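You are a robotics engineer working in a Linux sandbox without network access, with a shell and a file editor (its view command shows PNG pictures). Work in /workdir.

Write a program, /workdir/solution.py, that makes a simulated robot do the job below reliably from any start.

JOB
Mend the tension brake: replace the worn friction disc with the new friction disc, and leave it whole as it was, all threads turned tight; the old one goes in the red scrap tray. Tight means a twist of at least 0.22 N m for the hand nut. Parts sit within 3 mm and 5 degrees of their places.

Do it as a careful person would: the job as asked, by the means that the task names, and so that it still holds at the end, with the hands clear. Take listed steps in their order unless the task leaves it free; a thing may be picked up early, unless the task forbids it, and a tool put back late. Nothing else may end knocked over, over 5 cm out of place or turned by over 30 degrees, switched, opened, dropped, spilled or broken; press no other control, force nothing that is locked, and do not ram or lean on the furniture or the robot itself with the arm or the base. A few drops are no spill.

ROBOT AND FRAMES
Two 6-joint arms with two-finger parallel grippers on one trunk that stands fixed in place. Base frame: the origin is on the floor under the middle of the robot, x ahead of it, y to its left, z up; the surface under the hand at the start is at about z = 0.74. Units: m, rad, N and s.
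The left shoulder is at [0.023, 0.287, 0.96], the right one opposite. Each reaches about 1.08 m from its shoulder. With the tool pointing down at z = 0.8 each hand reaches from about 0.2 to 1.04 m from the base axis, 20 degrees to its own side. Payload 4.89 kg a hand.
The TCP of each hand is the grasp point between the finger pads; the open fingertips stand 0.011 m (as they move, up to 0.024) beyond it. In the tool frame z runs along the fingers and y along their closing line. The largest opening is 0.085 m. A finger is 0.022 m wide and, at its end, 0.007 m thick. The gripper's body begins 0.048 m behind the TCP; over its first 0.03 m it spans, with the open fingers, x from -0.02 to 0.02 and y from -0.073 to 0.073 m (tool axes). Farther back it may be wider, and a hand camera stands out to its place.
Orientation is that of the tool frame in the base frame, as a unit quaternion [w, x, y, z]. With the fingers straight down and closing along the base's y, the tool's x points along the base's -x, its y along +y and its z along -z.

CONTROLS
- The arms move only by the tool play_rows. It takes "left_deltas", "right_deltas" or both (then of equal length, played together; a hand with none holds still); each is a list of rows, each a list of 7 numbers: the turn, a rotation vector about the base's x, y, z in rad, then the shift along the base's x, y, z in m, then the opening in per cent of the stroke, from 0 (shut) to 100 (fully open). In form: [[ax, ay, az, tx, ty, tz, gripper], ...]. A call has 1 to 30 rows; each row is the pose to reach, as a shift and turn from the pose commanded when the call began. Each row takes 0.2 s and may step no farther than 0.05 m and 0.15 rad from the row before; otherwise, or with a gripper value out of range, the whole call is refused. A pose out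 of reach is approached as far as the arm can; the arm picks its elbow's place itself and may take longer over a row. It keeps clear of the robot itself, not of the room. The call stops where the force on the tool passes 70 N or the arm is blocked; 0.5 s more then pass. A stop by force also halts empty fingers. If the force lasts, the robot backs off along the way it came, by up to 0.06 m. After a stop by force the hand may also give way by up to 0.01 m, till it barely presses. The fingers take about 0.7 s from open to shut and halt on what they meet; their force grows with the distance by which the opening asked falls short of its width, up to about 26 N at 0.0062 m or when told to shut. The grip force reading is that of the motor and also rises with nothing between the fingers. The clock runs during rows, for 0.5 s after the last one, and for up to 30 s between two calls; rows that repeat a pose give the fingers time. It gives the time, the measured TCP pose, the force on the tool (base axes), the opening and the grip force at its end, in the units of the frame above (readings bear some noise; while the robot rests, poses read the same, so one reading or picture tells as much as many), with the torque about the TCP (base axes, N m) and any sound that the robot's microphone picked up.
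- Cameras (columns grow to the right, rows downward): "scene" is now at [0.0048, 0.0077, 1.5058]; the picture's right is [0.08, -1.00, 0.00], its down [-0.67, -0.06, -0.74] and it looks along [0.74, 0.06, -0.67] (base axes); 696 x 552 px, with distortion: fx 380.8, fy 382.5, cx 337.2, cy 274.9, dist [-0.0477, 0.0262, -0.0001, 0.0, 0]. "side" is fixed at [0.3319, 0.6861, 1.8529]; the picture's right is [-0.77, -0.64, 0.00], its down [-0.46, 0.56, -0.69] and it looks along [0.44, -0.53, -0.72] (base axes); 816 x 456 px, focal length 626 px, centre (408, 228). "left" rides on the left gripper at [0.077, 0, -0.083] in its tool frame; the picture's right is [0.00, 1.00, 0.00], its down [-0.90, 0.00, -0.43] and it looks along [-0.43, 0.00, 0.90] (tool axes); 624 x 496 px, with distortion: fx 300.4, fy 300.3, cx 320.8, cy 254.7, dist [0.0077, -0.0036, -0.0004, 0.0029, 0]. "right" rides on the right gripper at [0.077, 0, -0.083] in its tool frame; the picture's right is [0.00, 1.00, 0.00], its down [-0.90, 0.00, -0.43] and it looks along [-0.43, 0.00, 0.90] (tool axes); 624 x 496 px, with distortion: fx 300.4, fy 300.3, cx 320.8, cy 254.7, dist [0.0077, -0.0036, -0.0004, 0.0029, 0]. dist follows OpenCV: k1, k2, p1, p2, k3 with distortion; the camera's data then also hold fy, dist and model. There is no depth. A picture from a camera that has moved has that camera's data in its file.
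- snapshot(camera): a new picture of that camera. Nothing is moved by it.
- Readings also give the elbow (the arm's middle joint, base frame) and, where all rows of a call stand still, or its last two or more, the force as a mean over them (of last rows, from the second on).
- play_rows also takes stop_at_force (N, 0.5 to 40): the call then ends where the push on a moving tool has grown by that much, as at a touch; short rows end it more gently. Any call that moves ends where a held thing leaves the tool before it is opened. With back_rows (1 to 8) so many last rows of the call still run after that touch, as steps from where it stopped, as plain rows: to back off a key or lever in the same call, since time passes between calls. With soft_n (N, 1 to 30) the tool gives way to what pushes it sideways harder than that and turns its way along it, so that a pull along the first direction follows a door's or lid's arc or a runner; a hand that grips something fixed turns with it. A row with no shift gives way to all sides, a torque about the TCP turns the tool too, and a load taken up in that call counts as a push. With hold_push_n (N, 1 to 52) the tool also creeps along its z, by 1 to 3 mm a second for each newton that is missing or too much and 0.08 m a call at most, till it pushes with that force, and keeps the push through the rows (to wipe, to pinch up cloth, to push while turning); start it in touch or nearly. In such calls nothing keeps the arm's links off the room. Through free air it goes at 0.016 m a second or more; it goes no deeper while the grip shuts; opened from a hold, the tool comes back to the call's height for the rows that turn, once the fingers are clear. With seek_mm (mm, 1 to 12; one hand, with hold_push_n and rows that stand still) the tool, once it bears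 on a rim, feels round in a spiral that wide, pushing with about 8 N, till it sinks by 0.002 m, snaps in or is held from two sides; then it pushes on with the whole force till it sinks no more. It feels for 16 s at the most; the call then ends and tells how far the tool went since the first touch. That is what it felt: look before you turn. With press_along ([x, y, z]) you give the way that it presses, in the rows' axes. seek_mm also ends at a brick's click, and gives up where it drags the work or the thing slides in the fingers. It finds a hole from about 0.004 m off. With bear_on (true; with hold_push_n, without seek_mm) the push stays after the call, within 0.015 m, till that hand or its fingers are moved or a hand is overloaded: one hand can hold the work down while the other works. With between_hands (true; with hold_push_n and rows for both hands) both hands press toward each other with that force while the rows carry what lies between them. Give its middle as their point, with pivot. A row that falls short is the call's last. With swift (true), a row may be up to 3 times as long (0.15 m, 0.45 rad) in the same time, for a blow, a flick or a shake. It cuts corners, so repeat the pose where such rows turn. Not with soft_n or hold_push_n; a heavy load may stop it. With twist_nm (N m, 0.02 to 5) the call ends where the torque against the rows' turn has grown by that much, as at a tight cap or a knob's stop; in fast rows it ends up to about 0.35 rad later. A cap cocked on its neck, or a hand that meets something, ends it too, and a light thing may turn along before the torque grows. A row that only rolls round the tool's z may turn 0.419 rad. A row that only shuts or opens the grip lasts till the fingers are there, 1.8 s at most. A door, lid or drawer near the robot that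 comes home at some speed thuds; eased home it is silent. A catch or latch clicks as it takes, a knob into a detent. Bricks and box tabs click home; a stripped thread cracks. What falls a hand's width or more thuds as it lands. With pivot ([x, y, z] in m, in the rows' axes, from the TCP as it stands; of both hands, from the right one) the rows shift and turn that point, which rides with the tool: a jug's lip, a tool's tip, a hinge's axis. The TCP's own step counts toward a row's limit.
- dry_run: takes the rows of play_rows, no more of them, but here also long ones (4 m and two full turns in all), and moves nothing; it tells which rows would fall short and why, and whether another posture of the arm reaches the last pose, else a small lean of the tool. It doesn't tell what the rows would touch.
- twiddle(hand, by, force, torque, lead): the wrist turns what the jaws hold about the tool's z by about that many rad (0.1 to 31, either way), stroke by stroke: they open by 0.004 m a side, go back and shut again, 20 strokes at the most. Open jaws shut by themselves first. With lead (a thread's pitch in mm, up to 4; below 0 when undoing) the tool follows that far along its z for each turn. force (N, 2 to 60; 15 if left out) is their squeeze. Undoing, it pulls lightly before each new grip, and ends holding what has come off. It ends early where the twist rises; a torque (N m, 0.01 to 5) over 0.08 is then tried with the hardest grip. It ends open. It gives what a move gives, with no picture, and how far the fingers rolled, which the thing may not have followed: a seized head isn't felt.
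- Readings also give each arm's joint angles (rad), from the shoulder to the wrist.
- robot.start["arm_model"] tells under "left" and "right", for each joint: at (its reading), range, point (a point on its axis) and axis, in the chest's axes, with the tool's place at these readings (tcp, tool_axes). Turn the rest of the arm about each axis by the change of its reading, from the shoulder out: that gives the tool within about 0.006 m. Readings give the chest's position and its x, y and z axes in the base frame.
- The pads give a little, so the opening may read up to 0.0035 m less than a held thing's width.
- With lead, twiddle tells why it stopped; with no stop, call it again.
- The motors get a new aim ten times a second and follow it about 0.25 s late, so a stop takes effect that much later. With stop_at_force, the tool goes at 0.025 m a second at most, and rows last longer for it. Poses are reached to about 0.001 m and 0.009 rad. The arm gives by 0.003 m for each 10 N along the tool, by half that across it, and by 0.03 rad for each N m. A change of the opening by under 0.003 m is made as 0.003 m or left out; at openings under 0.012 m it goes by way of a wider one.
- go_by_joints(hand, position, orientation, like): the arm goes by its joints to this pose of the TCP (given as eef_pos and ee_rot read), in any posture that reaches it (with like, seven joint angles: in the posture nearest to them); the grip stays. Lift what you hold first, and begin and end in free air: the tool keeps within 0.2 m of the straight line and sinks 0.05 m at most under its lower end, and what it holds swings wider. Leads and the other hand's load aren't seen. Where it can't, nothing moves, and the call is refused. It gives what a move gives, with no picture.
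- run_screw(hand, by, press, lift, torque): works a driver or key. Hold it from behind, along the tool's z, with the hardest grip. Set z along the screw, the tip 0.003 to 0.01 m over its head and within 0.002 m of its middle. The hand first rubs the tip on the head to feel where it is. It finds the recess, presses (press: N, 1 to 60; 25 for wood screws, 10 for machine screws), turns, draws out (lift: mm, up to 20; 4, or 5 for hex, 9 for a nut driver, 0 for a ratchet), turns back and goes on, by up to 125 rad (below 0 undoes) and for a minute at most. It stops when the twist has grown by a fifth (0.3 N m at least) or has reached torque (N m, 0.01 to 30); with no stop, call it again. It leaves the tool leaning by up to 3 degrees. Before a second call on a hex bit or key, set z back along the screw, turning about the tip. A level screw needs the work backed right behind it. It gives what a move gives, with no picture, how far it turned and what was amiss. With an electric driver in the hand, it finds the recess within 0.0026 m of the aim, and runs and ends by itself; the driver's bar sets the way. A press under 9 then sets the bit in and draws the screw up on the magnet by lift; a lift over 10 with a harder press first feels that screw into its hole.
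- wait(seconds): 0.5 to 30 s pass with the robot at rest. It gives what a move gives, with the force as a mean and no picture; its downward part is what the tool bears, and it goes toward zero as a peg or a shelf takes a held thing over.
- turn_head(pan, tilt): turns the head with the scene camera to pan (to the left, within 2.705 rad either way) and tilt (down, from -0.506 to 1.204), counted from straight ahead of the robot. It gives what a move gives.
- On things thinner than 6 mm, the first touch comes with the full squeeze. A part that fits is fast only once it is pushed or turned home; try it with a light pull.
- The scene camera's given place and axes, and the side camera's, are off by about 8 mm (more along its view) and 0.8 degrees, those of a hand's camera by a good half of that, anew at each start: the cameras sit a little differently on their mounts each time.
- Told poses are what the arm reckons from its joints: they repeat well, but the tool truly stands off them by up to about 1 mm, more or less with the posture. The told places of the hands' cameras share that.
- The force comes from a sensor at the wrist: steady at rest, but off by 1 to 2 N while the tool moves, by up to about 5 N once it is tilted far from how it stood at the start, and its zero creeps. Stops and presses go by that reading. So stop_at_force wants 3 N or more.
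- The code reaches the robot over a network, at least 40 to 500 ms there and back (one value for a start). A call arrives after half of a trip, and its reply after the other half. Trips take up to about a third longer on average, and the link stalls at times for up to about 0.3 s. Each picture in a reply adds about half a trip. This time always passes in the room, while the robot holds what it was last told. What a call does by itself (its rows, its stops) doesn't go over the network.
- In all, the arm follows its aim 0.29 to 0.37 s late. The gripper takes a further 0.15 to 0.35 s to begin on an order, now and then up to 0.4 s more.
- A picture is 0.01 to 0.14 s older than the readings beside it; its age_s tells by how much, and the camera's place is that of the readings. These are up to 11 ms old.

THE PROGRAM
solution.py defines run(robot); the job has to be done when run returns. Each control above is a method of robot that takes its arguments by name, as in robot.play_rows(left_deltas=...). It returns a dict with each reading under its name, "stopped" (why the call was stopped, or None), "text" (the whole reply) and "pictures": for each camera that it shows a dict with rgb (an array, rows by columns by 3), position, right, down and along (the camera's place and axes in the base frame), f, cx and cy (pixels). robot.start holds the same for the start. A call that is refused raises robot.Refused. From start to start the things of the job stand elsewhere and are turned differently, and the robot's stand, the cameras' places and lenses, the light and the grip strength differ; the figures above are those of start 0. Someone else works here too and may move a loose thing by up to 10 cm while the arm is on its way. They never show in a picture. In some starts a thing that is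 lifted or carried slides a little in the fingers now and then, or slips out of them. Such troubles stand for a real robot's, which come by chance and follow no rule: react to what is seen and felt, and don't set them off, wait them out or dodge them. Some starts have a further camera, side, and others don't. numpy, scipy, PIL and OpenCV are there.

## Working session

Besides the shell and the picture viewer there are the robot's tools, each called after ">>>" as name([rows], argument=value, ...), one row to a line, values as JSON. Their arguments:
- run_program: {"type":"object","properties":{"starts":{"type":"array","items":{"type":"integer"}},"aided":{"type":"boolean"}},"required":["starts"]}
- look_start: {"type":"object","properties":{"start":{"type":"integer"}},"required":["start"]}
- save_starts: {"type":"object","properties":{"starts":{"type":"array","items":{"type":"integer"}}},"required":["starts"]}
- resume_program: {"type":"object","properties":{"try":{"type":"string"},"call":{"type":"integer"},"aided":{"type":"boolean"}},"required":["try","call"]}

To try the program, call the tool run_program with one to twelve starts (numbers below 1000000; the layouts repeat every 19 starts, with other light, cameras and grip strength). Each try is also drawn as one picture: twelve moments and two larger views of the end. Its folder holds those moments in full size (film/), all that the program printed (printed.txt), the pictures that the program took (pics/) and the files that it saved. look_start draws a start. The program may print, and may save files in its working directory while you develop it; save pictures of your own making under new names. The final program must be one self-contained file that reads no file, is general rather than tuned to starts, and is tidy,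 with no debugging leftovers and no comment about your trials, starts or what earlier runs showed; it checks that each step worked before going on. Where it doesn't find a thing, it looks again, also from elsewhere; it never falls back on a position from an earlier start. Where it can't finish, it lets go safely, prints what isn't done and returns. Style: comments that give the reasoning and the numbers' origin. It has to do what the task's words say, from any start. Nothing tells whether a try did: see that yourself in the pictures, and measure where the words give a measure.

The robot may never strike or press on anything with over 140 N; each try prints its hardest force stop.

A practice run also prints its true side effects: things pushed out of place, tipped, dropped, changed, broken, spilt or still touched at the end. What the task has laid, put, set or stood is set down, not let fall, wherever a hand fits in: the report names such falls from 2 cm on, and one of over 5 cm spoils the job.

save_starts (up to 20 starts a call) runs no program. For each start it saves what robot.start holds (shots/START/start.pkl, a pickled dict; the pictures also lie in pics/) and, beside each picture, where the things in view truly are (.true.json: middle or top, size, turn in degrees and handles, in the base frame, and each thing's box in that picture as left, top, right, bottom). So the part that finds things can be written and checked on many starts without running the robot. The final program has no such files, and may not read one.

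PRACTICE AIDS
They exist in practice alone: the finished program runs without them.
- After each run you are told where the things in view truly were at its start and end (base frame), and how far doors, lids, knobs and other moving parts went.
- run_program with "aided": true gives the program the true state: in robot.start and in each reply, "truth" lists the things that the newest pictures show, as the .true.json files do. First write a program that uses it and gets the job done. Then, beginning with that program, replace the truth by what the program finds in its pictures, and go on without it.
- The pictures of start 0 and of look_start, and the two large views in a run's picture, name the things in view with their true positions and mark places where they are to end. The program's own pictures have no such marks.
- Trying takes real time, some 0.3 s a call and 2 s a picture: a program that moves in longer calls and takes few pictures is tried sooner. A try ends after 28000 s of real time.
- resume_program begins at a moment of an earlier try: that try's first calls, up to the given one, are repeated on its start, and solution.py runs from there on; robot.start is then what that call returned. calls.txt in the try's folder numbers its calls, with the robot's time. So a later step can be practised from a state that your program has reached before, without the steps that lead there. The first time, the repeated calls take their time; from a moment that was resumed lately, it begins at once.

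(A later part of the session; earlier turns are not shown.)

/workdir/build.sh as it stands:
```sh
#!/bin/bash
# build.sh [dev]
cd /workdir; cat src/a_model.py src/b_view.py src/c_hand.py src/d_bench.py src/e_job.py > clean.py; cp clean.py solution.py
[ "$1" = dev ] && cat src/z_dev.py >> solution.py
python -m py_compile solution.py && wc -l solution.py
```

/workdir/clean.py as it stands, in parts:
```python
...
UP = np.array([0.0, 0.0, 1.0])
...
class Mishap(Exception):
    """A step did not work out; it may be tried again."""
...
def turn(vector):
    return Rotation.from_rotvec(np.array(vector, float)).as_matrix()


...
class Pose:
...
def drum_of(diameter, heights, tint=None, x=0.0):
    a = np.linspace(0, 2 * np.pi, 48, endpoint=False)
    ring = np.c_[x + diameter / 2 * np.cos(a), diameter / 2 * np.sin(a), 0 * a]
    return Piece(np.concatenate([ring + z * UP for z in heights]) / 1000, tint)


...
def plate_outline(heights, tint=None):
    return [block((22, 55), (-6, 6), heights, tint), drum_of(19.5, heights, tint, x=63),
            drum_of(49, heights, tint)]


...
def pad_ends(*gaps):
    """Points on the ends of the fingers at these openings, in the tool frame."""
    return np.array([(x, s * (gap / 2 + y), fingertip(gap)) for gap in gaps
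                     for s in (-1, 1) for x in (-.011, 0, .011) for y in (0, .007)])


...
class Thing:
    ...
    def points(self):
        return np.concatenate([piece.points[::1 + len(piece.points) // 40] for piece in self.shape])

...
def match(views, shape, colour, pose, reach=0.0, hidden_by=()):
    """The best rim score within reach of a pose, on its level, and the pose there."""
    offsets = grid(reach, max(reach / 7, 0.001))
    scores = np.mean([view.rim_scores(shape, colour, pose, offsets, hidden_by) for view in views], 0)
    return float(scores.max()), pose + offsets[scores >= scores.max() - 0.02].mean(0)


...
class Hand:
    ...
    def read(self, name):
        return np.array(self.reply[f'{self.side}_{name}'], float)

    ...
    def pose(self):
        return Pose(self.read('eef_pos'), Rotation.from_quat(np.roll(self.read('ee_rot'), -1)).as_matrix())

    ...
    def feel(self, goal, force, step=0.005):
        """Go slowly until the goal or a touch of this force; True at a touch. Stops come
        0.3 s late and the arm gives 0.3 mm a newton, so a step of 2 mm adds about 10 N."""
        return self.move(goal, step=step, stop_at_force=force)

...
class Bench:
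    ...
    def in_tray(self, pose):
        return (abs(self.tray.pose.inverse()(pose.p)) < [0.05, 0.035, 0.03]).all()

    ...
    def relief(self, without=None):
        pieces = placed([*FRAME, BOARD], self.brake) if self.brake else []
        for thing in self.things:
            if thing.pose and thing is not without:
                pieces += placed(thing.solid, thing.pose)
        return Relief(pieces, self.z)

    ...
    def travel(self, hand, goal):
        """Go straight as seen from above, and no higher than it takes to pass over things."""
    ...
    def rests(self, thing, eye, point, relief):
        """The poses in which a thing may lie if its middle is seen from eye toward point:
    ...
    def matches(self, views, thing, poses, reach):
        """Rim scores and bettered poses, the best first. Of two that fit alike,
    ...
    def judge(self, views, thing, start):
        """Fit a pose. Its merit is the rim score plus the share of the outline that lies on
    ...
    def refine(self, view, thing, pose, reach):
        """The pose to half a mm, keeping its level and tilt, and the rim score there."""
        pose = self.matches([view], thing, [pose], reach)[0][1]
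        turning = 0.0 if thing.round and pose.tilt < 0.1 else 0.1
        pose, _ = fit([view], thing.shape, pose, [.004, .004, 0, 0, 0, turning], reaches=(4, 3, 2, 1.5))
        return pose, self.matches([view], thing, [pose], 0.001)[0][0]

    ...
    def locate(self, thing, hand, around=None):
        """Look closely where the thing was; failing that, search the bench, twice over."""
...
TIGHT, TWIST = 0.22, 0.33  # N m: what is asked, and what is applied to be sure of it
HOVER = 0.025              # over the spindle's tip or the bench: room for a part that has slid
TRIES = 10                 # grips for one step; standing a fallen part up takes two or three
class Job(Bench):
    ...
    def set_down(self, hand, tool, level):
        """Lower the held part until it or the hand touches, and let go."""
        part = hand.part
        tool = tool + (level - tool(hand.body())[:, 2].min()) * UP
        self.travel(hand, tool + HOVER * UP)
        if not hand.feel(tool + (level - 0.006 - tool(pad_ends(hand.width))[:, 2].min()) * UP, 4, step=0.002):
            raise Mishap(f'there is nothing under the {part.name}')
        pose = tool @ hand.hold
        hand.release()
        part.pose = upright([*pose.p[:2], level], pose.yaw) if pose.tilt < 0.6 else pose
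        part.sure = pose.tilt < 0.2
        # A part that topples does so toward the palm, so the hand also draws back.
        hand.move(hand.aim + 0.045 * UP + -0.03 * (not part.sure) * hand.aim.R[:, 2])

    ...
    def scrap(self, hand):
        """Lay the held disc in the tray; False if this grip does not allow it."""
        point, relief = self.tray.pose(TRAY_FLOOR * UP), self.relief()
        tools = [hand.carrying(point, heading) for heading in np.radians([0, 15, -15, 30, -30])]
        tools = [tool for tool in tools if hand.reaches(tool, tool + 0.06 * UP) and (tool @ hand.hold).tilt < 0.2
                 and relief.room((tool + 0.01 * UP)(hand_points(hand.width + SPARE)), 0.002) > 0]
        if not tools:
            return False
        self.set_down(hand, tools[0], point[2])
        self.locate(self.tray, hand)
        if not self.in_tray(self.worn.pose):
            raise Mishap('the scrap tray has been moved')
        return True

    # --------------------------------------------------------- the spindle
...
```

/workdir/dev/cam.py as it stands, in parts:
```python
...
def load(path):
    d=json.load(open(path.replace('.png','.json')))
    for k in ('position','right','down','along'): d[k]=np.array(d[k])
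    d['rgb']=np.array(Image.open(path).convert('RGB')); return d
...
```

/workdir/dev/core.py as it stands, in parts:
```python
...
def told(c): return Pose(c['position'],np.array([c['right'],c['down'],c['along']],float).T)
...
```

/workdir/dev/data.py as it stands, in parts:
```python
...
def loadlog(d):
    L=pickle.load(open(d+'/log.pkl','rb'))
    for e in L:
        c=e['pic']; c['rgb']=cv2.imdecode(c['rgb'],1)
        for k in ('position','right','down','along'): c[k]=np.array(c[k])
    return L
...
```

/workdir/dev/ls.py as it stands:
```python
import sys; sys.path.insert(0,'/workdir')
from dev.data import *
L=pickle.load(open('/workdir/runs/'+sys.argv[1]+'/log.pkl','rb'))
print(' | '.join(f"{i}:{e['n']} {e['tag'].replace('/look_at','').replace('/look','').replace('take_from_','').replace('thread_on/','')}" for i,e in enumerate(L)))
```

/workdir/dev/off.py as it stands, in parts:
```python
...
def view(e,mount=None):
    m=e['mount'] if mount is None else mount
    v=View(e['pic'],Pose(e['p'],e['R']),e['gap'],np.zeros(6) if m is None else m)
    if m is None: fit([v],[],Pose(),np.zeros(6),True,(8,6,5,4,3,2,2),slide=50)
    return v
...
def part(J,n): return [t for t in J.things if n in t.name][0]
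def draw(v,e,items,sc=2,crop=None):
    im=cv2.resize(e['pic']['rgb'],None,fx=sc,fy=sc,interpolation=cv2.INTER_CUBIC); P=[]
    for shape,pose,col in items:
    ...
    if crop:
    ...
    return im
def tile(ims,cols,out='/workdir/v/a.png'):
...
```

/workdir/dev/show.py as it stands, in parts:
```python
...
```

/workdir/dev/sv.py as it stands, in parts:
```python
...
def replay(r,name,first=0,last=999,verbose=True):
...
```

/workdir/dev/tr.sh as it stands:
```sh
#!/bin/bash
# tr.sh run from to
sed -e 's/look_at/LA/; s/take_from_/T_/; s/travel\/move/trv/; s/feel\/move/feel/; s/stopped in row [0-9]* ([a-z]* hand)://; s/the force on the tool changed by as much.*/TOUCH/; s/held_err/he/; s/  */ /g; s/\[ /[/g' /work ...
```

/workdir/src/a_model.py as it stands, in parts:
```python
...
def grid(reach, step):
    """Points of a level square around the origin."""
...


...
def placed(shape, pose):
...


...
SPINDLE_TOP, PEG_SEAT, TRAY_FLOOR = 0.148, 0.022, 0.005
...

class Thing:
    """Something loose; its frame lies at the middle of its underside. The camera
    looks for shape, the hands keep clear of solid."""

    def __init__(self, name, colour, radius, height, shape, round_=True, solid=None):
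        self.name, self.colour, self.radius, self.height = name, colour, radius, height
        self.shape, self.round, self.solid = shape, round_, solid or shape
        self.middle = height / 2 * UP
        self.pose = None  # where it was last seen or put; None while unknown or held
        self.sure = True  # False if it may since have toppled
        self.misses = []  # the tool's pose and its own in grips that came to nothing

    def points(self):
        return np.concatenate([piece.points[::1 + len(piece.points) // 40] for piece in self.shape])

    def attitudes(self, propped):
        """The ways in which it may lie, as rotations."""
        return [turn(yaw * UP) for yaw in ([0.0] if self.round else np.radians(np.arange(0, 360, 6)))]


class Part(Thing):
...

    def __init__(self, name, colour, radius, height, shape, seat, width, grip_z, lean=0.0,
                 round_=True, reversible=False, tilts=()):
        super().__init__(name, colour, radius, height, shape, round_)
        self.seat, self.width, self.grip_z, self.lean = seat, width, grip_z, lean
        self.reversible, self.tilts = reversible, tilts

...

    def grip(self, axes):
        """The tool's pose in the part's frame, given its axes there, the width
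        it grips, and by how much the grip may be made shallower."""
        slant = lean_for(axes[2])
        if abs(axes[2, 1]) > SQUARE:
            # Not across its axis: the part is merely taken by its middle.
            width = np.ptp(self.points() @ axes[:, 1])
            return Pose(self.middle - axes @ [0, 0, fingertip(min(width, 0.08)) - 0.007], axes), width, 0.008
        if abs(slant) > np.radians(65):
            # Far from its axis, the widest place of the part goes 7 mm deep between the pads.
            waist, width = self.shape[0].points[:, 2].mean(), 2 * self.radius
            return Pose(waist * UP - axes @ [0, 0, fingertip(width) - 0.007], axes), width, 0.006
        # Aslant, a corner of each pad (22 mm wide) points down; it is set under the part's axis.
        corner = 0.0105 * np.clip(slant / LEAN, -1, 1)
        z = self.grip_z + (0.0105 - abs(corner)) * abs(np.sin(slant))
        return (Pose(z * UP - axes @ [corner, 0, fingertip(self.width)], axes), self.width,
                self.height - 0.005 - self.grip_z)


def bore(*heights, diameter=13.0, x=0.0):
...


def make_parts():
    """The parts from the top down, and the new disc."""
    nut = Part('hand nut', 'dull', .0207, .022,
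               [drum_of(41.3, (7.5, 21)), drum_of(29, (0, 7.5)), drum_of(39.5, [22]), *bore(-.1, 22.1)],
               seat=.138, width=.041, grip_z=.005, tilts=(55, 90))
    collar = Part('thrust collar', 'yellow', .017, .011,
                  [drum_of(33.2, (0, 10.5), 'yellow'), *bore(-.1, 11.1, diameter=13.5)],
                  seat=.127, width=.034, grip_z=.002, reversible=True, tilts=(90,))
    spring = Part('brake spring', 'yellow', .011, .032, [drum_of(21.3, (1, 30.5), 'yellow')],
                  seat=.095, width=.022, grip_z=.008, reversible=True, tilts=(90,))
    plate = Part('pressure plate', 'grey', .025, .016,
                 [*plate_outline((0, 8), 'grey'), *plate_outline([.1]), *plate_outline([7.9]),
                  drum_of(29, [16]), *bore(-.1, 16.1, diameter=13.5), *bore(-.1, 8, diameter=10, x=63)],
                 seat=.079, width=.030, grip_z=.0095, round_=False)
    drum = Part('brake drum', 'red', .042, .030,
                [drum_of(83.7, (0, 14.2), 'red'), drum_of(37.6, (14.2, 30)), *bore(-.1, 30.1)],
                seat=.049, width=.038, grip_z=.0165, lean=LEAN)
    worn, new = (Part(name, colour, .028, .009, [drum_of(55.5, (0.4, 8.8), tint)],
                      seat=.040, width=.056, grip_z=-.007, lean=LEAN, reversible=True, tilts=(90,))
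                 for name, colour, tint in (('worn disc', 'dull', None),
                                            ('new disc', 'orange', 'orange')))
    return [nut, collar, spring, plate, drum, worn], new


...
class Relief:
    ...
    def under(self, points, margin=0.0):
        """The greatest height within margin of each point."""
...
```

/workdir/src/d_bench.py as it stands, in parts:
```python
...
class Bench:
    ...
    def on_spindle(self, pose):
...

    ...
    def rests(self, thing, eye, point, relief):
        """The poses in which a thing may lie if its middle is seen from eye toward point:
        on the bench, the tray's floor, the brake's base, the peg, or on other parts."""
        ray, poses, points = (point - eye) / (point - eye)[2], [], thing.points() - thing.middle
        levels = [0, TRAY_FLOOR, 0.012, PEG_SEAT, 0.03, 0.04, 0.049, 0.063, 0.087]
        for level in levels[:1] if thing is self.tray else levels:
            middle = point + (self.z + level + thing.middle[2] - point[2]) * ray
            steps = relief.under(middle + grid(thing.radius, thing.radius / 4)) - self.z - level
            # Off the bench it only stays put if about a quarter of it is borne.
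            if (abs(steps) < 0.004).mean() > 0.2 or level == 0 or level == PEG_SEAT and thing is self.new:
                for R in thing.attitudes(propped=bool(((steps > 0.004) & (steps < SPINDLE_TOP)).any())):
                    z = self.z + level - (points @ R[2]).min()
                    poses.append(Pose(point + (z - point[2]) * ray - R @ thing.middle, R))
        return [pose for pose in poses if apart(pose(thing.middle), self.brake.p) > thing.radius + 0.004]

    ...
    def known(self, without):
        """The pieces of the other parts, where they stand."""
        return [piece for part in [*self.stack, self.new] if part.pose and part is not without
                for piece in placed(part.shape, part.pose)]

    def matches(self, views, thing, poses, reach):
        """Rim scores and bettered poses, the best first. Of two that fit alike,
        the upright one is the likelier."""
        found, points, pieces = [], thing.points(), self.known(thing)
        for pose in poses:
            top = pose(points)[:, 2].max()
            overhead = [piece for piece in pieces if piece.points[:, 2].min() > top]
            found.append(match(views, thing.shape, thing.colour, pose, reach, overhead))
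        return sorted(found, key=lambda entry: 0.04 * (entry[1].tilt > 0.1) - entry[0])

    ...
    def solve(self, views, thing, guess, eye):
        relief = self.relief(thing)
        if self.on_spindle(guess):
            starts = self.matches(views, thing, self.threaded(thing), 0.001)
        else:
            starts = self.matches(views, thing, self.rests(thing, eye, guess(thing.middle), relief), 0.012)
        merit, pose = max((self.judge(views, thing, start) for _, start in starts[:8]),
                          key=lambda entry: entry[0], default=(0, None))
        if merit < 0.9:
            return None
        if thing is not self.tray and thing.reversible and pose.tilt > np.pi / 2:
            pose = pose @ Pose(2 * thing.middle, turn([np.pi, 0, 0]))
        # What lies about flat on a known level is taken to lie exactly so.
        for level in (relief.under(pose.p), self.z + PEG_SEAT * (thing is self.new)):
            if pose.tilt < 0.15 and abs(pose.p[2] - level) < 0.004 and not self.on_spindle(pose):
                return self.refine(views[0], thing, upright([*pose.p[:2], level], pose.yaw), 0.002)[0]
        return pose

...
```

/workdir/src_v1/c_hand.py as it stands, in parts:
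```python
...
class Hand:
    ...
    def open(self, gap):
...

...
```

```bash
cd /workdir && for r in 022_start63 022_start66 022_start67; do echo == $r; for n in $(grep -n "drum>.../recover/wait" runs/$r/trace.txt | cut -d: -f1); do dev/tr.sh $r $((n-4)) $((n-1)) 175; echo; done; done
```

```text
== 022_start63
101 228.4 l drum>ben/T_spindle/trv [741.8 -49.7 868.1] f [0.5, 1.0, 0.3] tz -0.11 gap 0.0543 
102 231.2 l drum>ben/T_spindle/feel [773.9 -49.5 829.9] f [0.6, 1.6, -0.1] tz -0.16 gap 0.0543 
103 233.3 l drum>ben/T_spindle/grasp [773.9 -49.7 830.2] f [0.5, 1.7, 0.1] tz -0.16 gap 0.0381 
104 236.0 l drum>ben/T_spindle/lift_off/feel [774.2 -49.5 887.3] f [0.6, 0.8, 0.4] tz -0.1 gap 0.0275 he [-0.8 -0.5 -57.5] tilt 0 yaw -90.0 [' the held thing left the tool; th

115 256.5 l drum>ben/T_spindle/feel [773.3 -49.7 829.8] f [-0.2, 1.4, 0.5] tz -0.14 gap 0.0543 
116 258.5 l drum>ben/T_spindle/grasp [773.2 -49.7 829.8] f [-0.3, 1.7, 0.7] tz -0.15 gap 0.0381 
117 264.4 l drum>ben/T_spindle/lift_off/feel [773.8 -49.3 954.1] f [0.6, 0.9, -2.4] tz -0.12 gap 0.0381 he [0.5 -0.8 -0.3] tilt 0 yaw -90.0 
118 268.2 l drum>ben/park/set_down/trv [662.5 116.5 822.3] f [0.7, 1.0, 0.8] tz -0.12 gap 0.0097 he [12.7 -23.4 -41.5] tilt 0 yaw -89.0 [' the held thing left the tool; the co

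== 022_start66
140 334.2 l drum>spi/T_bench/grasp [654.6 130.8 781.9] f [-0.3, 0.1, -0.2] tz 0.01 gap 0.0379 
141 334.2 l drum>spi/T_bench/see_held/look [654.6 130.8 781.9] f [-0.3, 0.1, -0.2] tz 0.01 gap 0.0379 he [-0.4 -0.9 -1.1] tilt 0 yaw -90.0 
142 336.3 l drum>spi/T_bench/lift_off/feel [654. 130.7 801.2] f [0.2, 0.6, -4.6] tz -0.07 gap 0.0379 he [-0.8 -0.8 -1.4] tilt 0 yaw -90.0 
143 338.3 l drum>spi/thread_on/trv [702.4 57.9 863.2] f [0.3, 0.6, -1.3] tz -0.06 gap 0.0 he [-17.1 12. -82.4] tilt 0 yaw -89.0 [' the held thing left the tool; the commanded 

== 022_start67
186 473.8 l drum>spi/T_bench/see_held/look [654. 144.2 781.2] f [0.9, 0.0, 0.2] tz -0.09 gap 0.038 he [0.2 0.8 -0.5] tilt 0 yaw -90.0 
187 475.9 l drum>spi/T_bench/lift_off/feel [653.7 144.5 800.8] f [1.8, 0.5, -4.0] tz -0.1 gap 0.038 he [-0.5 0.5 -0.1] tilt 0 yaw -90.0 
188 480.7 l drum>spi/thread_on/trv [773.3 -51. 954.3] f [0.9, 0.5, -3.1] tz -0.07 gap 0.038 he [-0.2 1. -3.6] tilt 1 yaw -88.0 
189 480.7 l drum>spi/thread_on/see_held/look [773.3 -51. 954.3] f [0.9, 0.5, -3.1] tz -0.07 gap 0.038 he [-0.2 1. -3.6] tilt 1 yaw -88.0 

199 504.5 l drum>spi/T_bench/grasp [652.7 143.8 781. ] f [1.1, 1.0, -0.1] tz -0.1 gap 0.038 
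200 504.5 l drum>spi/T_bench/see_held/look [652.7 143.8 781. ] f [1.1, 1.0, -0.1] tz -0.1 gap 0.038 he [0.4 0.2 -0.3] tilt 0 yaw -88.0 
201 506.6 l drum>spi/T_bench/lift_off/feel [652.2 144. 801.1] f [1.5, 0.1, -4.3] tz -0.05 gap 0.038 he [-0. 0. -0.4] tilt 0 yaw -88.0 
202 508.8 l drum>spi/thread_on/trv [697.1 72.7 857.5] f [1.3, 0.2, -0.8] tz -0.06 gap 0.016 he [-13.9 16.3 -76.8] tilt 0 yaw -86.0 [' the held thing left the tool; the command
```

```bash
cd /workdir && dev/tr.sh 022_start62 95 128 175; python dev/ls.py 022_start62 | cut -c430-2400
```

```text
95 225.6 l plate>ben/T_spindle/lift_off/feel [7.808e+02 4.000e-01 9.461e+02] f [0.0, -0.2, -1.6] tz -0.01 gap 0.0299 he [-0.8 -0.4 0.1] tilt 0 yaw -90.0 
96 230.5 l plate>ben/park/set_down/trv [555.7 -44.6 798.5] f [-0.1, 0.1, 0.7] tz 0.03 gap 0.0851 he [137.5 27.4 -19.3] tilt 7 yaw -98.0 ['heard: thud'] INJECT row 3/19
97 232.7 l plate>ben/recover/wait [555.8 -44.6 798.5] f [0.2, -0.2, 0.6] tz 0.02 gap 0.0851 
98 233.7 l plate>ben/recover/release [555.8 -44.6 798.5] f [0.1, -0.3, 0.6] tz 0.02 gap 0.0851 
99 240.3 l plate>ben/recover/feel [554.9 -44.5 940.1] f [0.3, 0.5, 0.1] tz 0.0 gap 0.0851 
100 242.2 l plate>ben/locate/surveys/LA/trv [476.8 -44.8 981.6] f [0.4, 0.0, 0.2] tz 0.0 gap 0.0851 
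101 242.2 l plate>ben/locate/surveys/LA/look [476.8 -44.8 981.6] f [0.4, 0.0, 0.2] tz 0.0 gap 0.0851 
102 265.7 l plate>ben/locate/measure/close_up/LA/trv [693.4 -16.8 836.4] f [-0.5, 0.2, 0.4] tz 0.02 gap 0.0851 
103 265.7 l plate>ben/locate/measure/close_up/LA/look [693.4 -16.8 836.4] f [-0.5, 0.2, 0.4] tz 0.02 gap 0.0851 
104 268.4 l plate>ben/locate/measure/close_up/LA/trv [641.5 -16.8 817.2] f [0.8, -0.7, -0.2] tz 0.11 gap 0.0851 
105 268.4 l plate>ben/locate/measure/close_up/LA/look [641.5 -16.8 817.2] f [0.8, -0.7, -0.2] tz 0.11 gap 0.0851 
106 278.6 l plate>ben/T_bench/trv [683. -19.1 804.8] f [-0.2, -0.5, -0.2] tz 0.08 gap 0.066 
107 281.1 l plate>ben/T_bench/feel [683.3 -19.4 776.3] f [0.3, -0.2, 1.2] tz 0.1 gap 0.066 [" TOUCH
108 283.3 l plate>ben/recover/wait [682.4 -19.3 776.6] f [1.1, -0.3, 1.0] tz 0.12 gap 0.066 
109 284.7 l plate>ben/recover/release [682.4 -19.2 776.5] f [0.7, -0.5, -0.1] tz 0.09 gap 0.0821 
110 292.2 l plate>ben/recover/feel [682.3 -19.3 940.3] f [0.7, -0.8, -0.4] tz 0.14 gap 0.0821 
111 294.7 l plate>ben/locate/close_up/LA/trv [686.3 -18.4 835.2] f [0.2, 0.5, 0.4] tz 0.02 gap 0.0851 
112 294.7 l plate>ben/locate/close_up/LA/look [686.3 -18.4 835.2] f [0.2, 0.5, 0.4] tz 0.02 gap 0.0851 
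113 306.7 l plate>ben/locate/measure/close_up/LA/trv [692.4 -19.9 836.4] f [-0.8, -0.2, 0.5] tz 0.0 gap 0.0851 
114 306.7 l plate>ben/locate/measure/close_up/LA/look [692.4 -19.9 836.4] f [-0.8, -0.2, 0.5] tz 0.0 gap 0.0851 
115 309.3 l plate>ben/locate/measure/close_up/LA/trv [641.2 -19.8 816.7] f [0.7, -0.8, 0.2] tz 0.12 gap 0.0851 
116 309.3 l plate>ben/locate/measure/close_up/LA/look [641.2 -19.8 816.7] f [0.7, -0.8, 0.2] tz 0.12 gap 0.0851 
117 320.0 l plate>ben/T_bench/trv [689.8 -19.6 804.8] f [-0.4, -0.5, -0.1] tz 0.05 gap 0.066 
118 322.8 l plate>ben/T_bench/feel [689.9 -19.9 764.5] f [0.2, -0.7, 0.6] tz 0.07 gap 0.066 
119 325.0 l plate>ben/T_bench/grasp [689.4 -19.9 765.4] f [-0.1, -0.9, 0.4] tz 0.05 gap 0.0504 
120 327.0 l plate>ben/T_bench/lift_off/feel [689.8 -19.9 785.3] f [-0.2, -0.2, -2.2] tz 0.01 gap 0.0504 he [-1.9 -0.5 10.2] tilt 8 yaw -102.0 
121 332.0 l plate>ben/park/set_down/trv [581.4 247.4 794.6] f [0.3, 0.5, 1.8] tz 0.09 gap 0.0504 he [8.5 1. 17. ] tilt 97 yaw -114.0 
122 336.0 l plate>ben/park/set_down/feel [581.1 246.8 767.3] f [-0.1, 0.6, 4.0] tz 0.1 gap 0.0504 he [7.8 0.6 16.3] tilt 97 yaw -114.0 [" TOUCH
123 337.4 l plate>ben/park/set_down/release [581.1 246.8 767.2] f [0.5, 0.6, 3.1] tz 0.15 gap 0.0667 
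124 338.8 l plate>ben/park/set_down/move [605.3 232.2 822.5] f [-0.1, 0.6, 3.5] tz 0.07 gap 0.0667 
125 343.4 l drum>ben/T_spindle/trv [741.6 0. 868.6] f [-0.3, -0.3, -0.5] tz 0.08 gap 0.0545 
126 346.4 l drum>ben/T_spindle/feel [773.8 0. 829.8] f [0.4, -0.8, 0.1] tz 0.13 gap 0.0545 
127 348.6 l drum>ben/T_spindle/grasp [773.9 0. 829.9] f [0.3, -0.5, 0.1] tz 0.1 gap 0.038 
128 354.6 l drum>ben/T_spindle/lift_off/feel [7.731e+02 4.000e-01 9.536e+02] f [0.6, -0.9, -3.4] tz 0.12 gap 0.038 he [-0.7 -0.4 0.2] tilt 0 yaw -90.0 
ocate/measure/close_up | 13:101 plate>ben/locate/surveys | 14:103 plate>ben/locate/measure/close_up | 15:105 plate>ben/locate/measure/close_up | 16:112 plate>ben/locate/close_up | 17:114 plate>ben/locate/measure/close_up | 18:116 plate>ben/locate/measure/close_up | 19:135 disc>tra/locate/close_up | 20:145 disc>tra/locate/surveys | 21:147 disc>tra/locate/measure/close_up | 22:149 disc>tra/locate/measure/close_up | 23:152 disc>spi/locate/close_up | 24:156 disc>spi/bench/see_held | 25:159 disc>spi/see_held | 26:166 drum>spi/locate/close_up | 27:175 drum>spi/locate/close_up | 28:177 drum>spi/locate/measure/close_up | 29:179 drum>spi/locate/measure/close_up | 30:183 drum>spi/bench/see_held | 31:187 drum>spi/see_held | 32:194 plate>spi/locate/close_up | 33:196 plate>spi/locate/measure/close_up | 34:198 plate>spi/locate/measure/close_up | 35:200 plate>spi/locate/surveys | 36:202 plate>spi/locate/measure/close_up | 37:204 plate>spi/locate/measure/close_up | 38:206 plate>spi/locate/surveys | 39:208 plate>spi/locate/surveys | 40:210 plate>spi/locate/surveys | 41:212 plate>spi/locate/measure/close_up | 42:214 plate>spi/locate/measure/close_up | 43:216 plate>spi/locate/surveys | 44:218 plate>spi/locate/surveys | 45:220 plate>spi/locate/surveys | 46:222 plate>spi/locate/surveys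 | 47:224 plate>spi/locate/surveys | 48:226 plate>spi/locate/measure/close_up | 49:228 plate>spi/locate/measure/close_up | 50:230 plate>spi/locate/surveys | 51:232 plate>spi/locate/surveys | 52:235 plate>spi/locate/surveys | 53:237 plate>spi/locate/surveys | 54:239 plate>spi/locate/surveys | 55:241 plate>spi/locate/surveys | 56:243 plate>spi/locate/surveys | 57:246 plate>spi/locate/measure/close_up | 58:248 plate>spi/locate/measure/close_up | 59:250 plate>spi/locate/surveys | 60:252 plate>spi/locate/surveys | 61:254 plate>spi/locate/surveys | 62:256 plate>spi/locate/surveys | 63:258 plate>spi/locate/surveys | 64:260 plate>spi/locate/surveys | 65:262 plate>spi/locate/measure/clo
```

```bash
cd /workdir && python -m dev.sv 022_start62 plate 13 18; python dev/show.py v/a.png 3 0.9 022_start62:14,15,17,32,33,34
```

```text
13 survey truth ([690.0, -41.0, 754.0], 7, -98.0) [([697, -16, 748], 0.0)]
14   guess [698. -17. 748.] 0.0 -> (array([691.7, -18.7, 746.5]), 177, -94) truth ([690.0, -41.0, 754.0], 7, -98.0)
17   guess [697. -20. 748.] 0.0 -> (array([691.7, -18.8, 746.4]), 177, -94) truth ([690.0, -41.0, 754.0], 7, -98.0)
```

View /workdir/v/a.png

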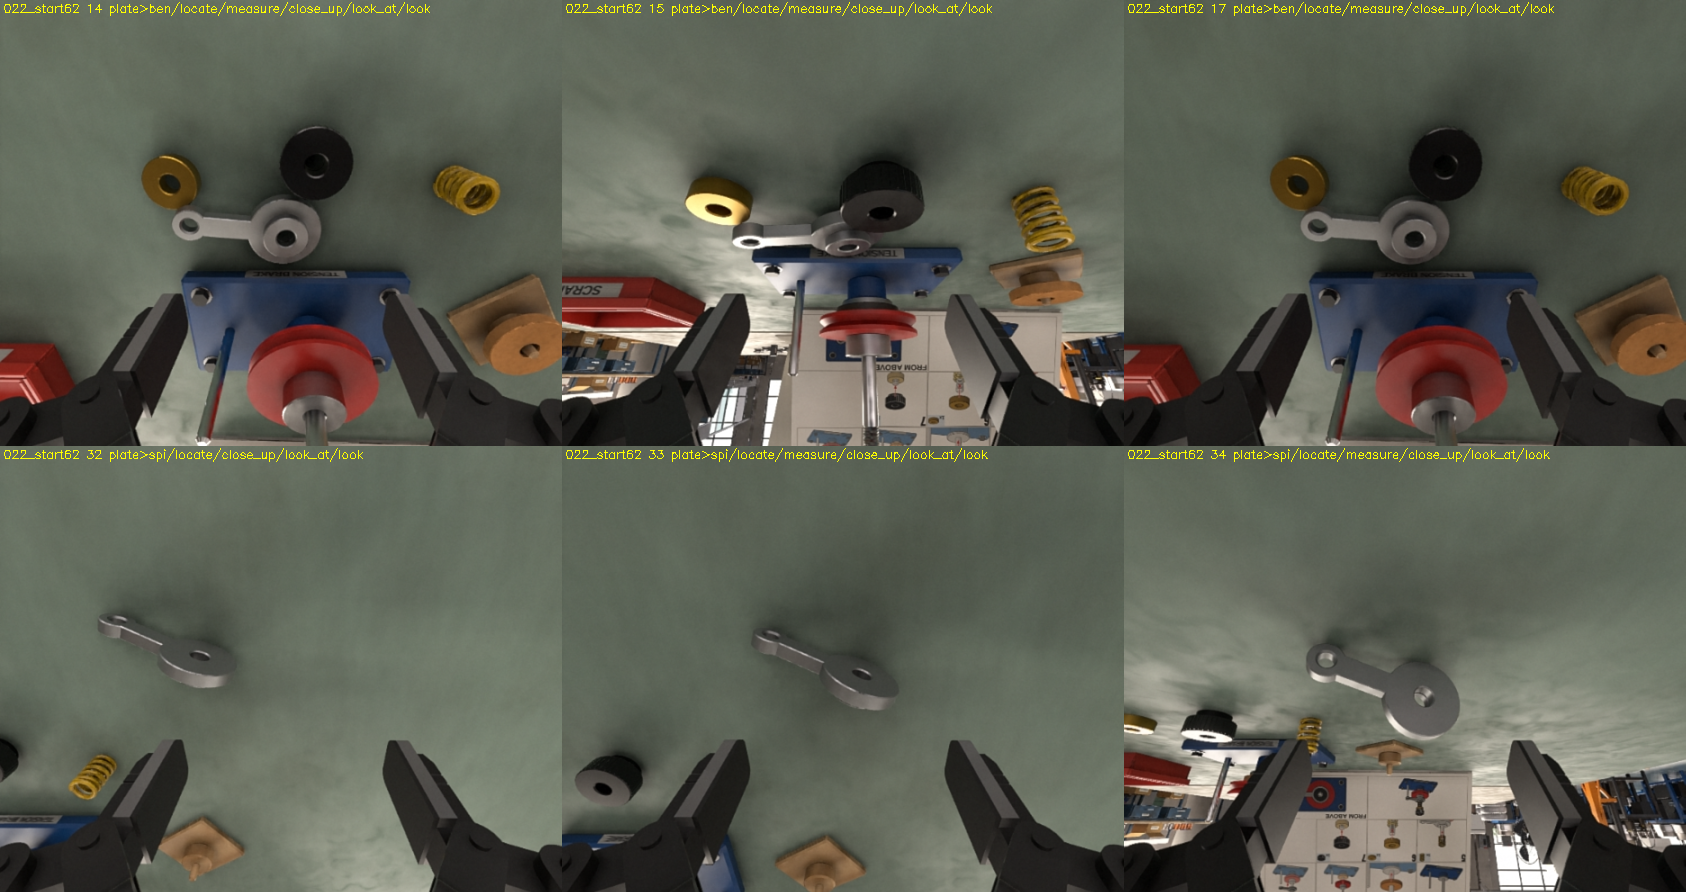

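```bash
cd /workdir && python - <<'E'
from dev.off import *
L=loadlog('runs/022_start62'); eye=view(L[13]).told.p; J=job(L[14]); t=J.plate; vs=[view(L[14]),view(L[15])]
rel=J.relief(t); R=J.rests(t,eye,t.pose(t.middle),rel); print(len(R))
S=J.matches(vs,t,R,0.012); ims=[]
for k,(sc,p) in enumerate(S[:10]):
    m,q=J.judge(vs,t,p); print(k,round(sc,2),p(t.middle)*1e3,round(np.degrees(p.tilt)),round(np.degrees(p.yaw)),'->',round(m,2),q(t.middle)*1e3,round(np.degrees(q.tilt)),round(np.degrees(q.yaw)),round(J.matches(vs,t,[q],.001)[0][0],2))
for pitch in (5,7,10,14):
    Rm=turn(np.radians(-98)*UP)@turn([0,-np.radians(pitch),0]); p=Pose([.693,-.017,0],Rm); p=p+(J.z-p(t.points())[:,2].min())*UP
    sc,p=J.matches(vs,t,[p],.012)[0]; m,q=J.judge(vs,t,p); print(pitch,round(sc,2),round(m,2),q(t.middle)*1e3,round(np.degrees(q.tilt)))
for v,e in zip(vs,L[14:16]): ims.append(draw(v,e,[(t.shape,q,(255,0,0))],sc=3,crop=90))
tile(ims,2)
print(L[33]['truth'].get('pressure plate'))
from scipy.spatial import ConvexHull
P=np.concatenate([x.points for x in [*plate_outline((0,8)),drum_of(29.5,(8,16))]]); H=ConvexHull(P); c=np.array([.0115,0,.0058])
for s,e in zip(H.simplices,H.equations):
    q=c-(e[:3]@c+e[3])*e[:3]; w=np.linalg.lstsq(np.r_[P[s].T,[[1,1,1]]],np.r_[q,1],rcond=None)[0]
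    if w.min()>-.05: print(np.round(e[:3],2),np.round(w,2))
E
```

```text
120
0 0.78 [692.8 -17.8 748.3] 180 -96 -> 1.04 [693.9 -18.4 743.8] 173 -98 0.83
1 0.77 [690.2 -19.5 748.3] 180 -90 -> 1.1 [694.  -18.4 743.7] 174 -97 0.83
2 0.69 [697.9 -18.7 748.3] 0 -96 -> 1.04 [694.8 -17.6 749.7] 3 -97 0.69
3 0.62 [699.7 -17.8 748.3] 0 -102 -> 1.04 [694.8 -17.5 749.7] 3 -97 0.69
4 0.64 [695.4 -17.  748.3] 180 -102 -> 1.05 [692.3 -17.5 749.5] 179 -95 0.77
5 0.58 [695.4 -17.  748.3] 0 -90 -> 1.05 [695.  -17.4 749.2] 2 -97 0.69
6 0.55 [697.9 -17.  748.3] 0 -84 -> 0.94 [694.9 -17.6 749.7] 3 -83 0.57
7 0.57 [688.1 -19.6 748.3] 180 -84 -> 1.14 [691.7 -18.7 746.5] 177 -94 0.84
8 0.55 [691.9 -17.8 748.3] 180 162 -> 0.66 [693.9 -18.6 743.9] 174 161 0.59
9 0.55 [691.9 -18.7 748.3] 180 168 -> 0.62 [693.6 -18.6 744.4] 175 168 0.52
5 0.84 1.36 [694.4 -17.7 751. ] 7
7 0.84 1.36 [694.4 -17.7 751. ] 7
10 0.76 1.36 [694.4 -17.7 751. ] 7
14 0.61 0.84 [691.4 -17.9 756.9] 9
{'name': 'pressure plate', 'centre': [0.543, 0.177, 0.76], 'size': [0.098, 0.05, 0.016], 'yaw': -110.0, 'tilt': 90, 'foot_top_z': [0.724, 0.795]}
[ 0.2 -1.  -0. ] [0.7 0.1 0.2]
[0.2 1.  0. ] [0.7 0.1 0.2]
[-1.   0.1  0. ] [0.7 0.  0.3]
[-1.   0.1  0. ] [ 0.7 -0.   0.3]
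[-1.  -0.1 -0. ] [0.3 0.5 0.3]
[ 0.1 -0.   1. ] [-0.   0.1  1. ]
[-0.  0.  1.] [0.9 0.1 0.1]
[0.1 0.  1. ] [ 0.1 -0.   1. ]
[ 0.  0. -1.] [0.4 0.2 0.4]
```

View /workdir/v/a.png

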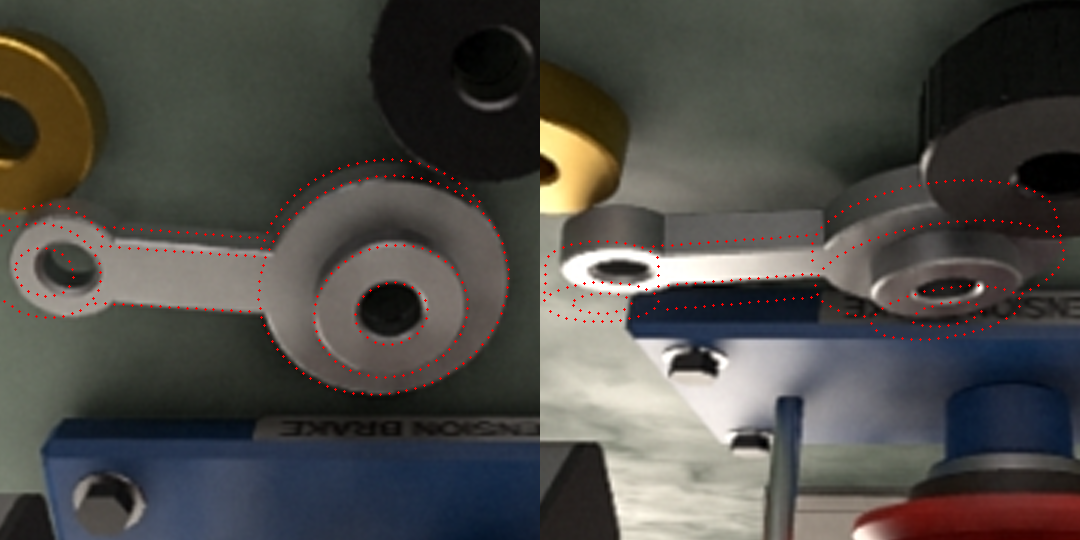

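```bash
cd /workdir && python - <<'E'
from dev.ed import *
p='src/a_model.py'; s=open(p).read()
s=cut(s,'class Thing:','    def attitudes(self, propped):\n        """The ways','''class Thing:
    """Something loose; its frame lies at the middle of its underside. The camera finds it
    by its outer pieces, and measures it by its inner edges too. Hands keep clear of solid."""

    def __init__(self, name, colour, radius, height, outer, inner=(), round_=True, solid=None):
        self.name, self.colour, self.radius, self.height = name, colour, radius, height
        self.outer, self.shape, self.solid = outer, [*outer, *inner], solid or outer
        self.round, self.middle = round_, height / 2 * UP
        self.pose = None  # where it was last seen or put; None while unknown or held
        self.sure = True  # False if it may since have toppled
        self.misses = []  # the tool's pose and its own in grips that came to nothing

    def points(self):
        return np.concatenate([piece.points[::1 + len(piece.points) // 40] for piece in self.outer])

''')
s=cut(s,'    def __init__(self, name, colour, radius, height, shape, seat','    def grip(self, axes)','''    def __init__(self, *looks, seat, width, grip_z, lean=0.0, round_=True, reversible=False, tilts=()):
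        super().__init__(*looks, round_=round_)
        self.seat, self.width, self.grip_z, self.lean = seat, width, grip_z, lean
        self.reversible, self.tilts = reversible, tilts

    def attitudes(self, propped):
        """Flat, upside down or on its side; beside something also propped up on that."""
        flat = super().attitudes(propped)
        flat += [R @ turn([np.pi, 0, 0]) for R in flat if not self.reversible]
        if not self.round:
            return flat + [R @ turn([0, pitch, 0]) for R in flat[::2] for pitch in (-.3, -.15, .15, .3) * propped]
        return flat + [turn(yaw * UP) @ turn([0, np.radians(tilt), 0])
                       for tilt in {*self.tilts, *[20, 45, 70, 130, 155] * propped}
                       for yaw in np.radians(np.arange(0, 360, 20 if 50 < tilt < 100 else 45))
                       if tilt <= 90 or not self.reversible]

''')
s=sub(s,"[drum_of(41.3, (7.5, 21)), drum_of(29, (0, 7.5)), drum_of(39.5, [22]), *bore(-.1, 22.1)],","[drum_of(41.3, (7.5, 21)), drum_of(29, (0, 7.5)), drum_of(39.5, [22])], bore(-.1, 22.1),")
s=sub(s,"[drum_of(33.2, (0, 10.5), 'yellow'), *bore(-.1, 11.1, diameter=13.5)],","[drum_of(33.2, (0, 10.5), 'yellow')], bore(-.1, 11.1, diameter=13.5),")
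s=sub(s,"""                 [*plate_outline((0, 8), 'grey'), *plate_outline([.1]), *plate_outline([7.9]),
                  drum_of(29, [16]), *bore(-.1, 16.1, diameter=13.5), *bore(-.1, 8, diameter=10, x=63)],""",
"""                 [*plate_outline((0, 8), 'grey'), drum_of(29, [16])],
                 [*plate_outline([.1]), *plate_outline([7.9]),
                  *bore(-.1, 16.1, diameter=13.5), *bore(-.1, 8, diameter=10, x=63)],""")
s=sub(s,"[drum_of(83.7, (0, 14.2), 'red'), drum_of(37.6, (14.2, 30)), *bore(-.1, 30.1)],","[drum_of(83.7, (0, 14.2), 'red'), drum_of(37.6, (14.2, 30))], bore(-.1, 30.1),")
open(p,'w').write(s)
p='src/d_bench.py'; s=open(p).read()
s=sub(s,"for piece in placed(part.shape, part.pose)]","for piece in placed(part.outer, part.pose)]")
s=sub(s,"match(views, thing.shape, thing.colour, pose, reach, overhead)","match(views, thing.outer, thing.colour, pose, reach, overhead)")
open(p,'w').write(s)
E
./build.sh dev; grep -n "propped" src/d_bench.py; python -m dev.sv 022_start62 plate 13 18; cp dev/replay.pkl dev/replay_old.pkl;  (time python -m dev.t12 019 020 021 022) 2>&1 | tail -4
```

```text
1515 solution.py
191:                for R in thing.attitudes(propped=bool(((steps > 0.004) & (steps < SPINDLE_TOP)).any())):
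13 survey truth ([690.0, -41.0, 754.0], 7, -98.0) [([697, -17, 748], 0.0)]
14   guess [698. -17. 748.] 0.0 -> (array([695.5, -17.4, 748.2]), 0, -96) truth ([690.0, -41.0, 754.0], 7, -98.0)
17   guess [697. -20. 748.] 0.0 -> (array([693.7, -18.3, 743.8]), 173, -99) truth ([690.0, -41.0, 754.0], 7, -98.0)

real	5m27.377s
user	10m36.521s
sys	0m1.909s
```

```bash
cd /workdir && python - <<'E'
from dev.ed import *
p='src/a_model.py'; s=open(p).read()
s=sub(s,"        self.round, self.middle = round_, height / 2 * UP\n","        self.round, self.middle = round_, height / 2 * UP\n        self.extent = np.linalg.norm(self.points()[:, :2], axis=1).max()\n")
open(p,'w').write(s)
p='src/d_bench.py'; s=open(p).read()
s=cut(s,"            steps = relief.under(middle","                    z = self.z + level - (points","""            under, beside = (relief.under(middle + grid(reach, reach / 4)) - self.z - level
                             for reach in (thing.radius, thing.extent))
            # Off the bench it only stays put if about a quarter of it is borne.
            if (abs(under) < 0.004).mean() > 0.2 or level == 0 or level == PEG_SEAT and thing is self.new:
                for R in thing.attitudes(propped=bool(((beside > 0.004) & (beside < SPINDLE_TOP)).any())):
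""")
s=sub(s,"""        for level in (relief.under(pose.p), self.z + PEG_SEAT * (thing is self.new)):
            if pose.tilt < 0.15 and abs(pose.p[2] - level) < 0.004 and not self.on_spindle(pose):
""","""        flat = pose.tilt < min(0.15, 0.006 / thing.extent) and not self.on_spindle(pose)
        for level in (relief.under(pose.p), self.z + PEG_SEAT * (thing is self.new)):
            if flat and abs(pose.p[2] - level) < 0.004:
""")
open(p,'w').write(s)
E
./build.sh dev; python -m dev.sv 022_start62 plate 13 18; (time python -m dev.t12 019 020 021 022) 2>&1 | tail -4; python - <<'E'
import pickle,numpy as np
D=pickle.load(open('/workdir/dev/replay.pkl','rb'))
M=[d for d in D if d[0]=='M' and d[4]]; print(len(M))
for d in M:
    t,T=d[7],d[8]
    bad=t is None or max(map(abs,d[6]))>1.8 or (min(abs(t-T),abs(180-t-T)) if d[3] in('brake spring','thrust collar','new disc','worn disc') else abs(t-T))>4 or d[5]<1.2
    if bad or d[9]>10: print(*d[1:4],*d[5:])
print([ (d[1],d[2],d[3],d[5],d[8]) for d in D if d[0]=='M' and not d[4] and d[5]>0])
print(max(d[5] for d in D if d[0]=='S'))
E
```

```text
1518 solution.py
13 survey truth ([690.0, -41.0, 754.0], 7, -98.0) [([697, -17, 748], 0.0)]
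14   guess [698. -17. 748.] 0.0 -> (array([694.4, -17.7, 751. ]), 7, -97) truth ([690.0, -41.0, 754.0], 7, -98.0)
17   guess [697. -20. 748.] 0.0 -> (array([694.1, -17.5, 751. ]), 7, -98) truth ([690.0, -41.0, 754.0], 7, -98.0)

real	6m34.417s
user	12m50.566s
sys	0m1.932s
116
019_start32 18 pressure plate 1.18 [-0.6, -0.2, 0.2] 0 0 6.0
019_start33 21 hand nut 1.13 [-0.2, -0.5, 1.4] 43 40 2.4
020_start28 37 thrust collar 1.31 [1.8, -0.1, -2.1] 0 180 1.7
020_start31 14 pressure plate 1.18 [0.2, 0.4, -0.1] 179 180 5.7
020_start31 17 pressure plate 1.17 [-0.7, 0.5, 0.7] 177 180 5.4
020_start31 20 pressure plate 1.19 [0.6, 0.4, -0.5] 179 180 4.9
020_start31 23 pressure plate 1.19 [-0.8, 0.2, 1.0] 177 180 5.0
020_start33 14 pressure plate 0 None None 0 4.8
022_start62 14 pressure plate 1.3 [1.1, -0.4, -3.0] 7 7 5.7
022_start62 17 pressure plate 1.27 [0.6, -0.2, -2.8] 8 7 6.2
022_start62 21 worn disc 1.66 [3.7, 0.3, 0.7] 0 0 1.6
022_start62 33 pressure plate 0 None None 90 3.4
022_start68 22 worn disc 1.04 [2.1, -0.3, -0.2] 9 0 1.7
022_start68 34 brake spring 1.51 [1.0, -0.2, 0.4] 82 90 1.6
[('019_start16', 19, 'worn disc', np.float64(1.72), None), ('019_start19', 14, 'hand nut', 1.59, False), ('020_start16', 32, 'brake spring', 1.89, None)]
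9.8
```

```bash
cd /workdir && python dev/show.py v/a.png 3 0.8 020_start33:13,14,15 022_start68:21,22,23; python -m dev.sv 020_start33 plate 13 18; python -m dev.sv 022_start68 worn 21 26
```

```text
13 survey truth ([636.0, -121.0, 748.0], 0, -109.0) [([645, -98, 748], 0.0)]
14   guess [647. -99. 749.] 0.0 -> None truth ([636.0, -121.0, 748.0], 0, -109.0)
16 survey truth ([579.0, -78.0, 748.0], 0, -97.0) [([582, -56, 748], 0.0)]
17   guess [583. -57. 749.] 0.0 -> (array([582.5, -55.6, 748.7]), 0, -96) truth ([579.0, -78.0, 748.0], 0, -97.0)
21 survey truth ([873.0, -285.0, 749.0], 0, -91.0) [([876, -284, 743], 0.0), ([796, -333, 767], 1.2)]
22   guess [ 877. -284.  744.] 0.0 -> (array([ 875.1, -285.3,  748.8]), 9, 0) truth ([873.0, -285.0, 749.0], 0, -91.0)
```

View /workdir/v/a.png

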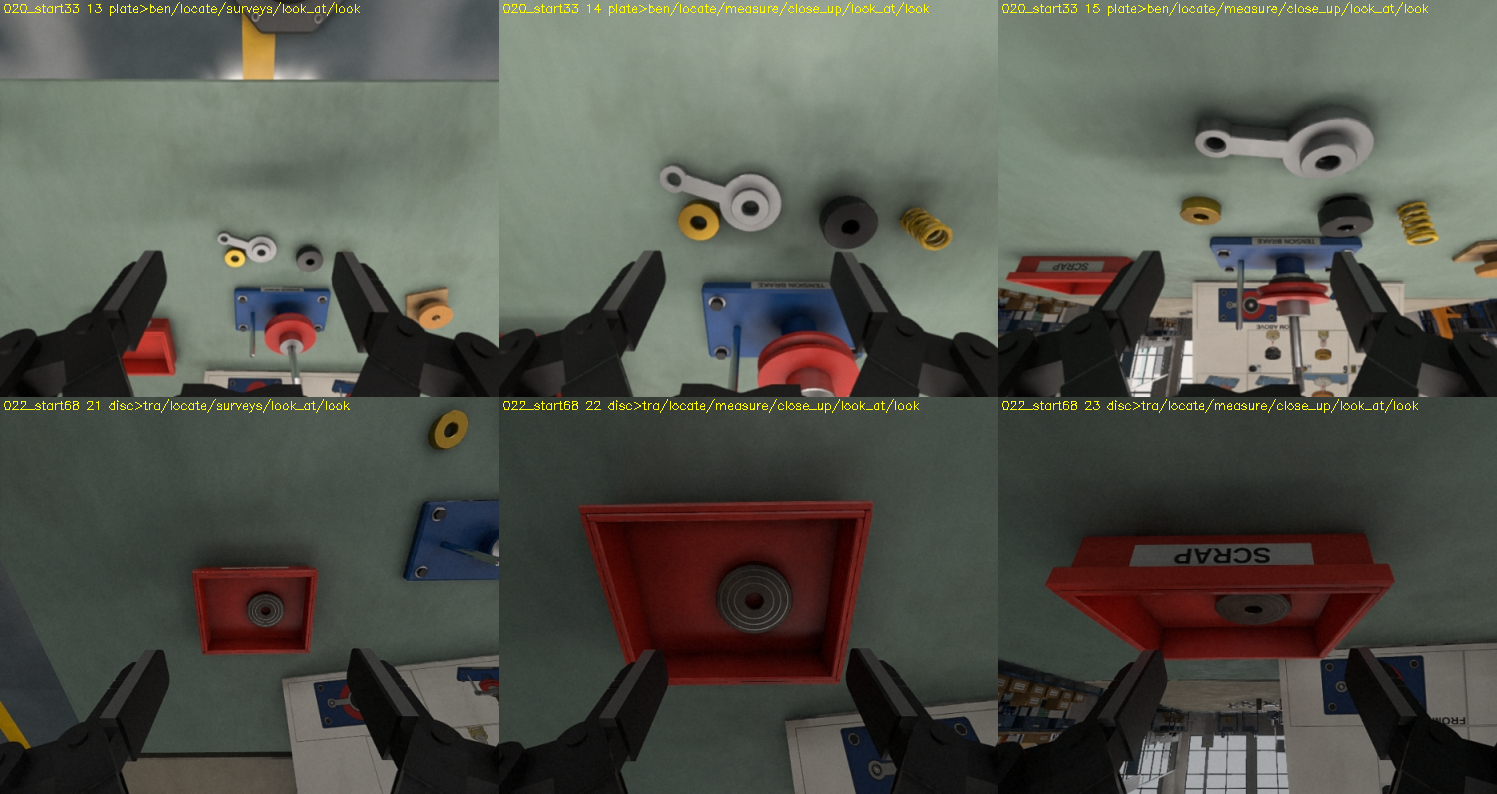

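```bash
cd /workdir && python - <<'E'
from dev.off import *
out=[]
for r in sorted(glob.glob('runs/01[89]*')+glob.glob('runs/02*')):
    for e in loadlog(r):
        if 'scrap/locate/close_up' in e['tag']:
            J=job(e); v=view(e); p,sc=J.refine(v,J.worn,J.worn.pose,0.012); out.append(round(sc,2)); break
print(sorted(out))
E
```

```text
[0.78, 0.82, 0.86, 0.9, 0.92, 0.93, 0.95, 0.95, 0.96, 0.96, 0.97, 0.97, 0.97, 0.98, 0.98, 0.98, 0.98, 0.98, 0.98, 0.99, 0.99, 0.99, 0.99, 1.0, 1.0, 1.0, 1.0, 1.0, 1.0, 1.0, 1.0, 1.0, 1.0, 1.0, 1.0, 1.0, 1.0, 1.0, 1.0, 1.0, 1.0, 1.0]
```

```bash
cd /workdir && python - <<'E'
from dev.ed import *
p='src/e_job.py'; s=open(p).read()
s=sub(s,"""        self.locate(self.tray, hand)
        if not self.in_tray(self.worn.pose):
            raise Mishap('the scrap tray has been moved')
""","""        self.locate(self.tray, hand)
        self.locate(self.worn, hand)
        if not self.in_tray(self.worn.pose):
            raise Mishap('the worn disc has missed the tray')
""")
s=sub(s,"""        self.travel(hand, tool + HOVER * UP)
        if not hand.feel(tool + (level - 0.006 - tool(pad_ends(hand.width))[:, 2].min()) * UP, 4, step=0.002):
            raise Mishap(f'there is nothing under the {part.name}')
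""","""        # Feeling begins above the tray's wall (35 mm), in case something has been moved here.
        self.travel(hand, tool + 0.04 * UP)
        if not hand.feel(tool + (level - 0.006 - tool(pad_ends(hand.width))[:, 2].min()) * UP, 4, step=0.002):
            raise Mishap(f'there is nothing under the {part.name}')
        if hand.pose.p[2] > tool.p[2] + HOVER:
            raise Mishap(f'something is in the way of the {part.name}')
""")
s=sub(s,"# over the spindle's tip or the bench: room for a part that has slid","# over the spindle's tip: room for a part that has slid in the fingers")
open(p,'w').write(s)
E
./build.sh dev; awk 'length>110' clean.py | wc -l; awk 'length>100' clean.py | wc -l
```

```text
1522 solution.py
5
60
```

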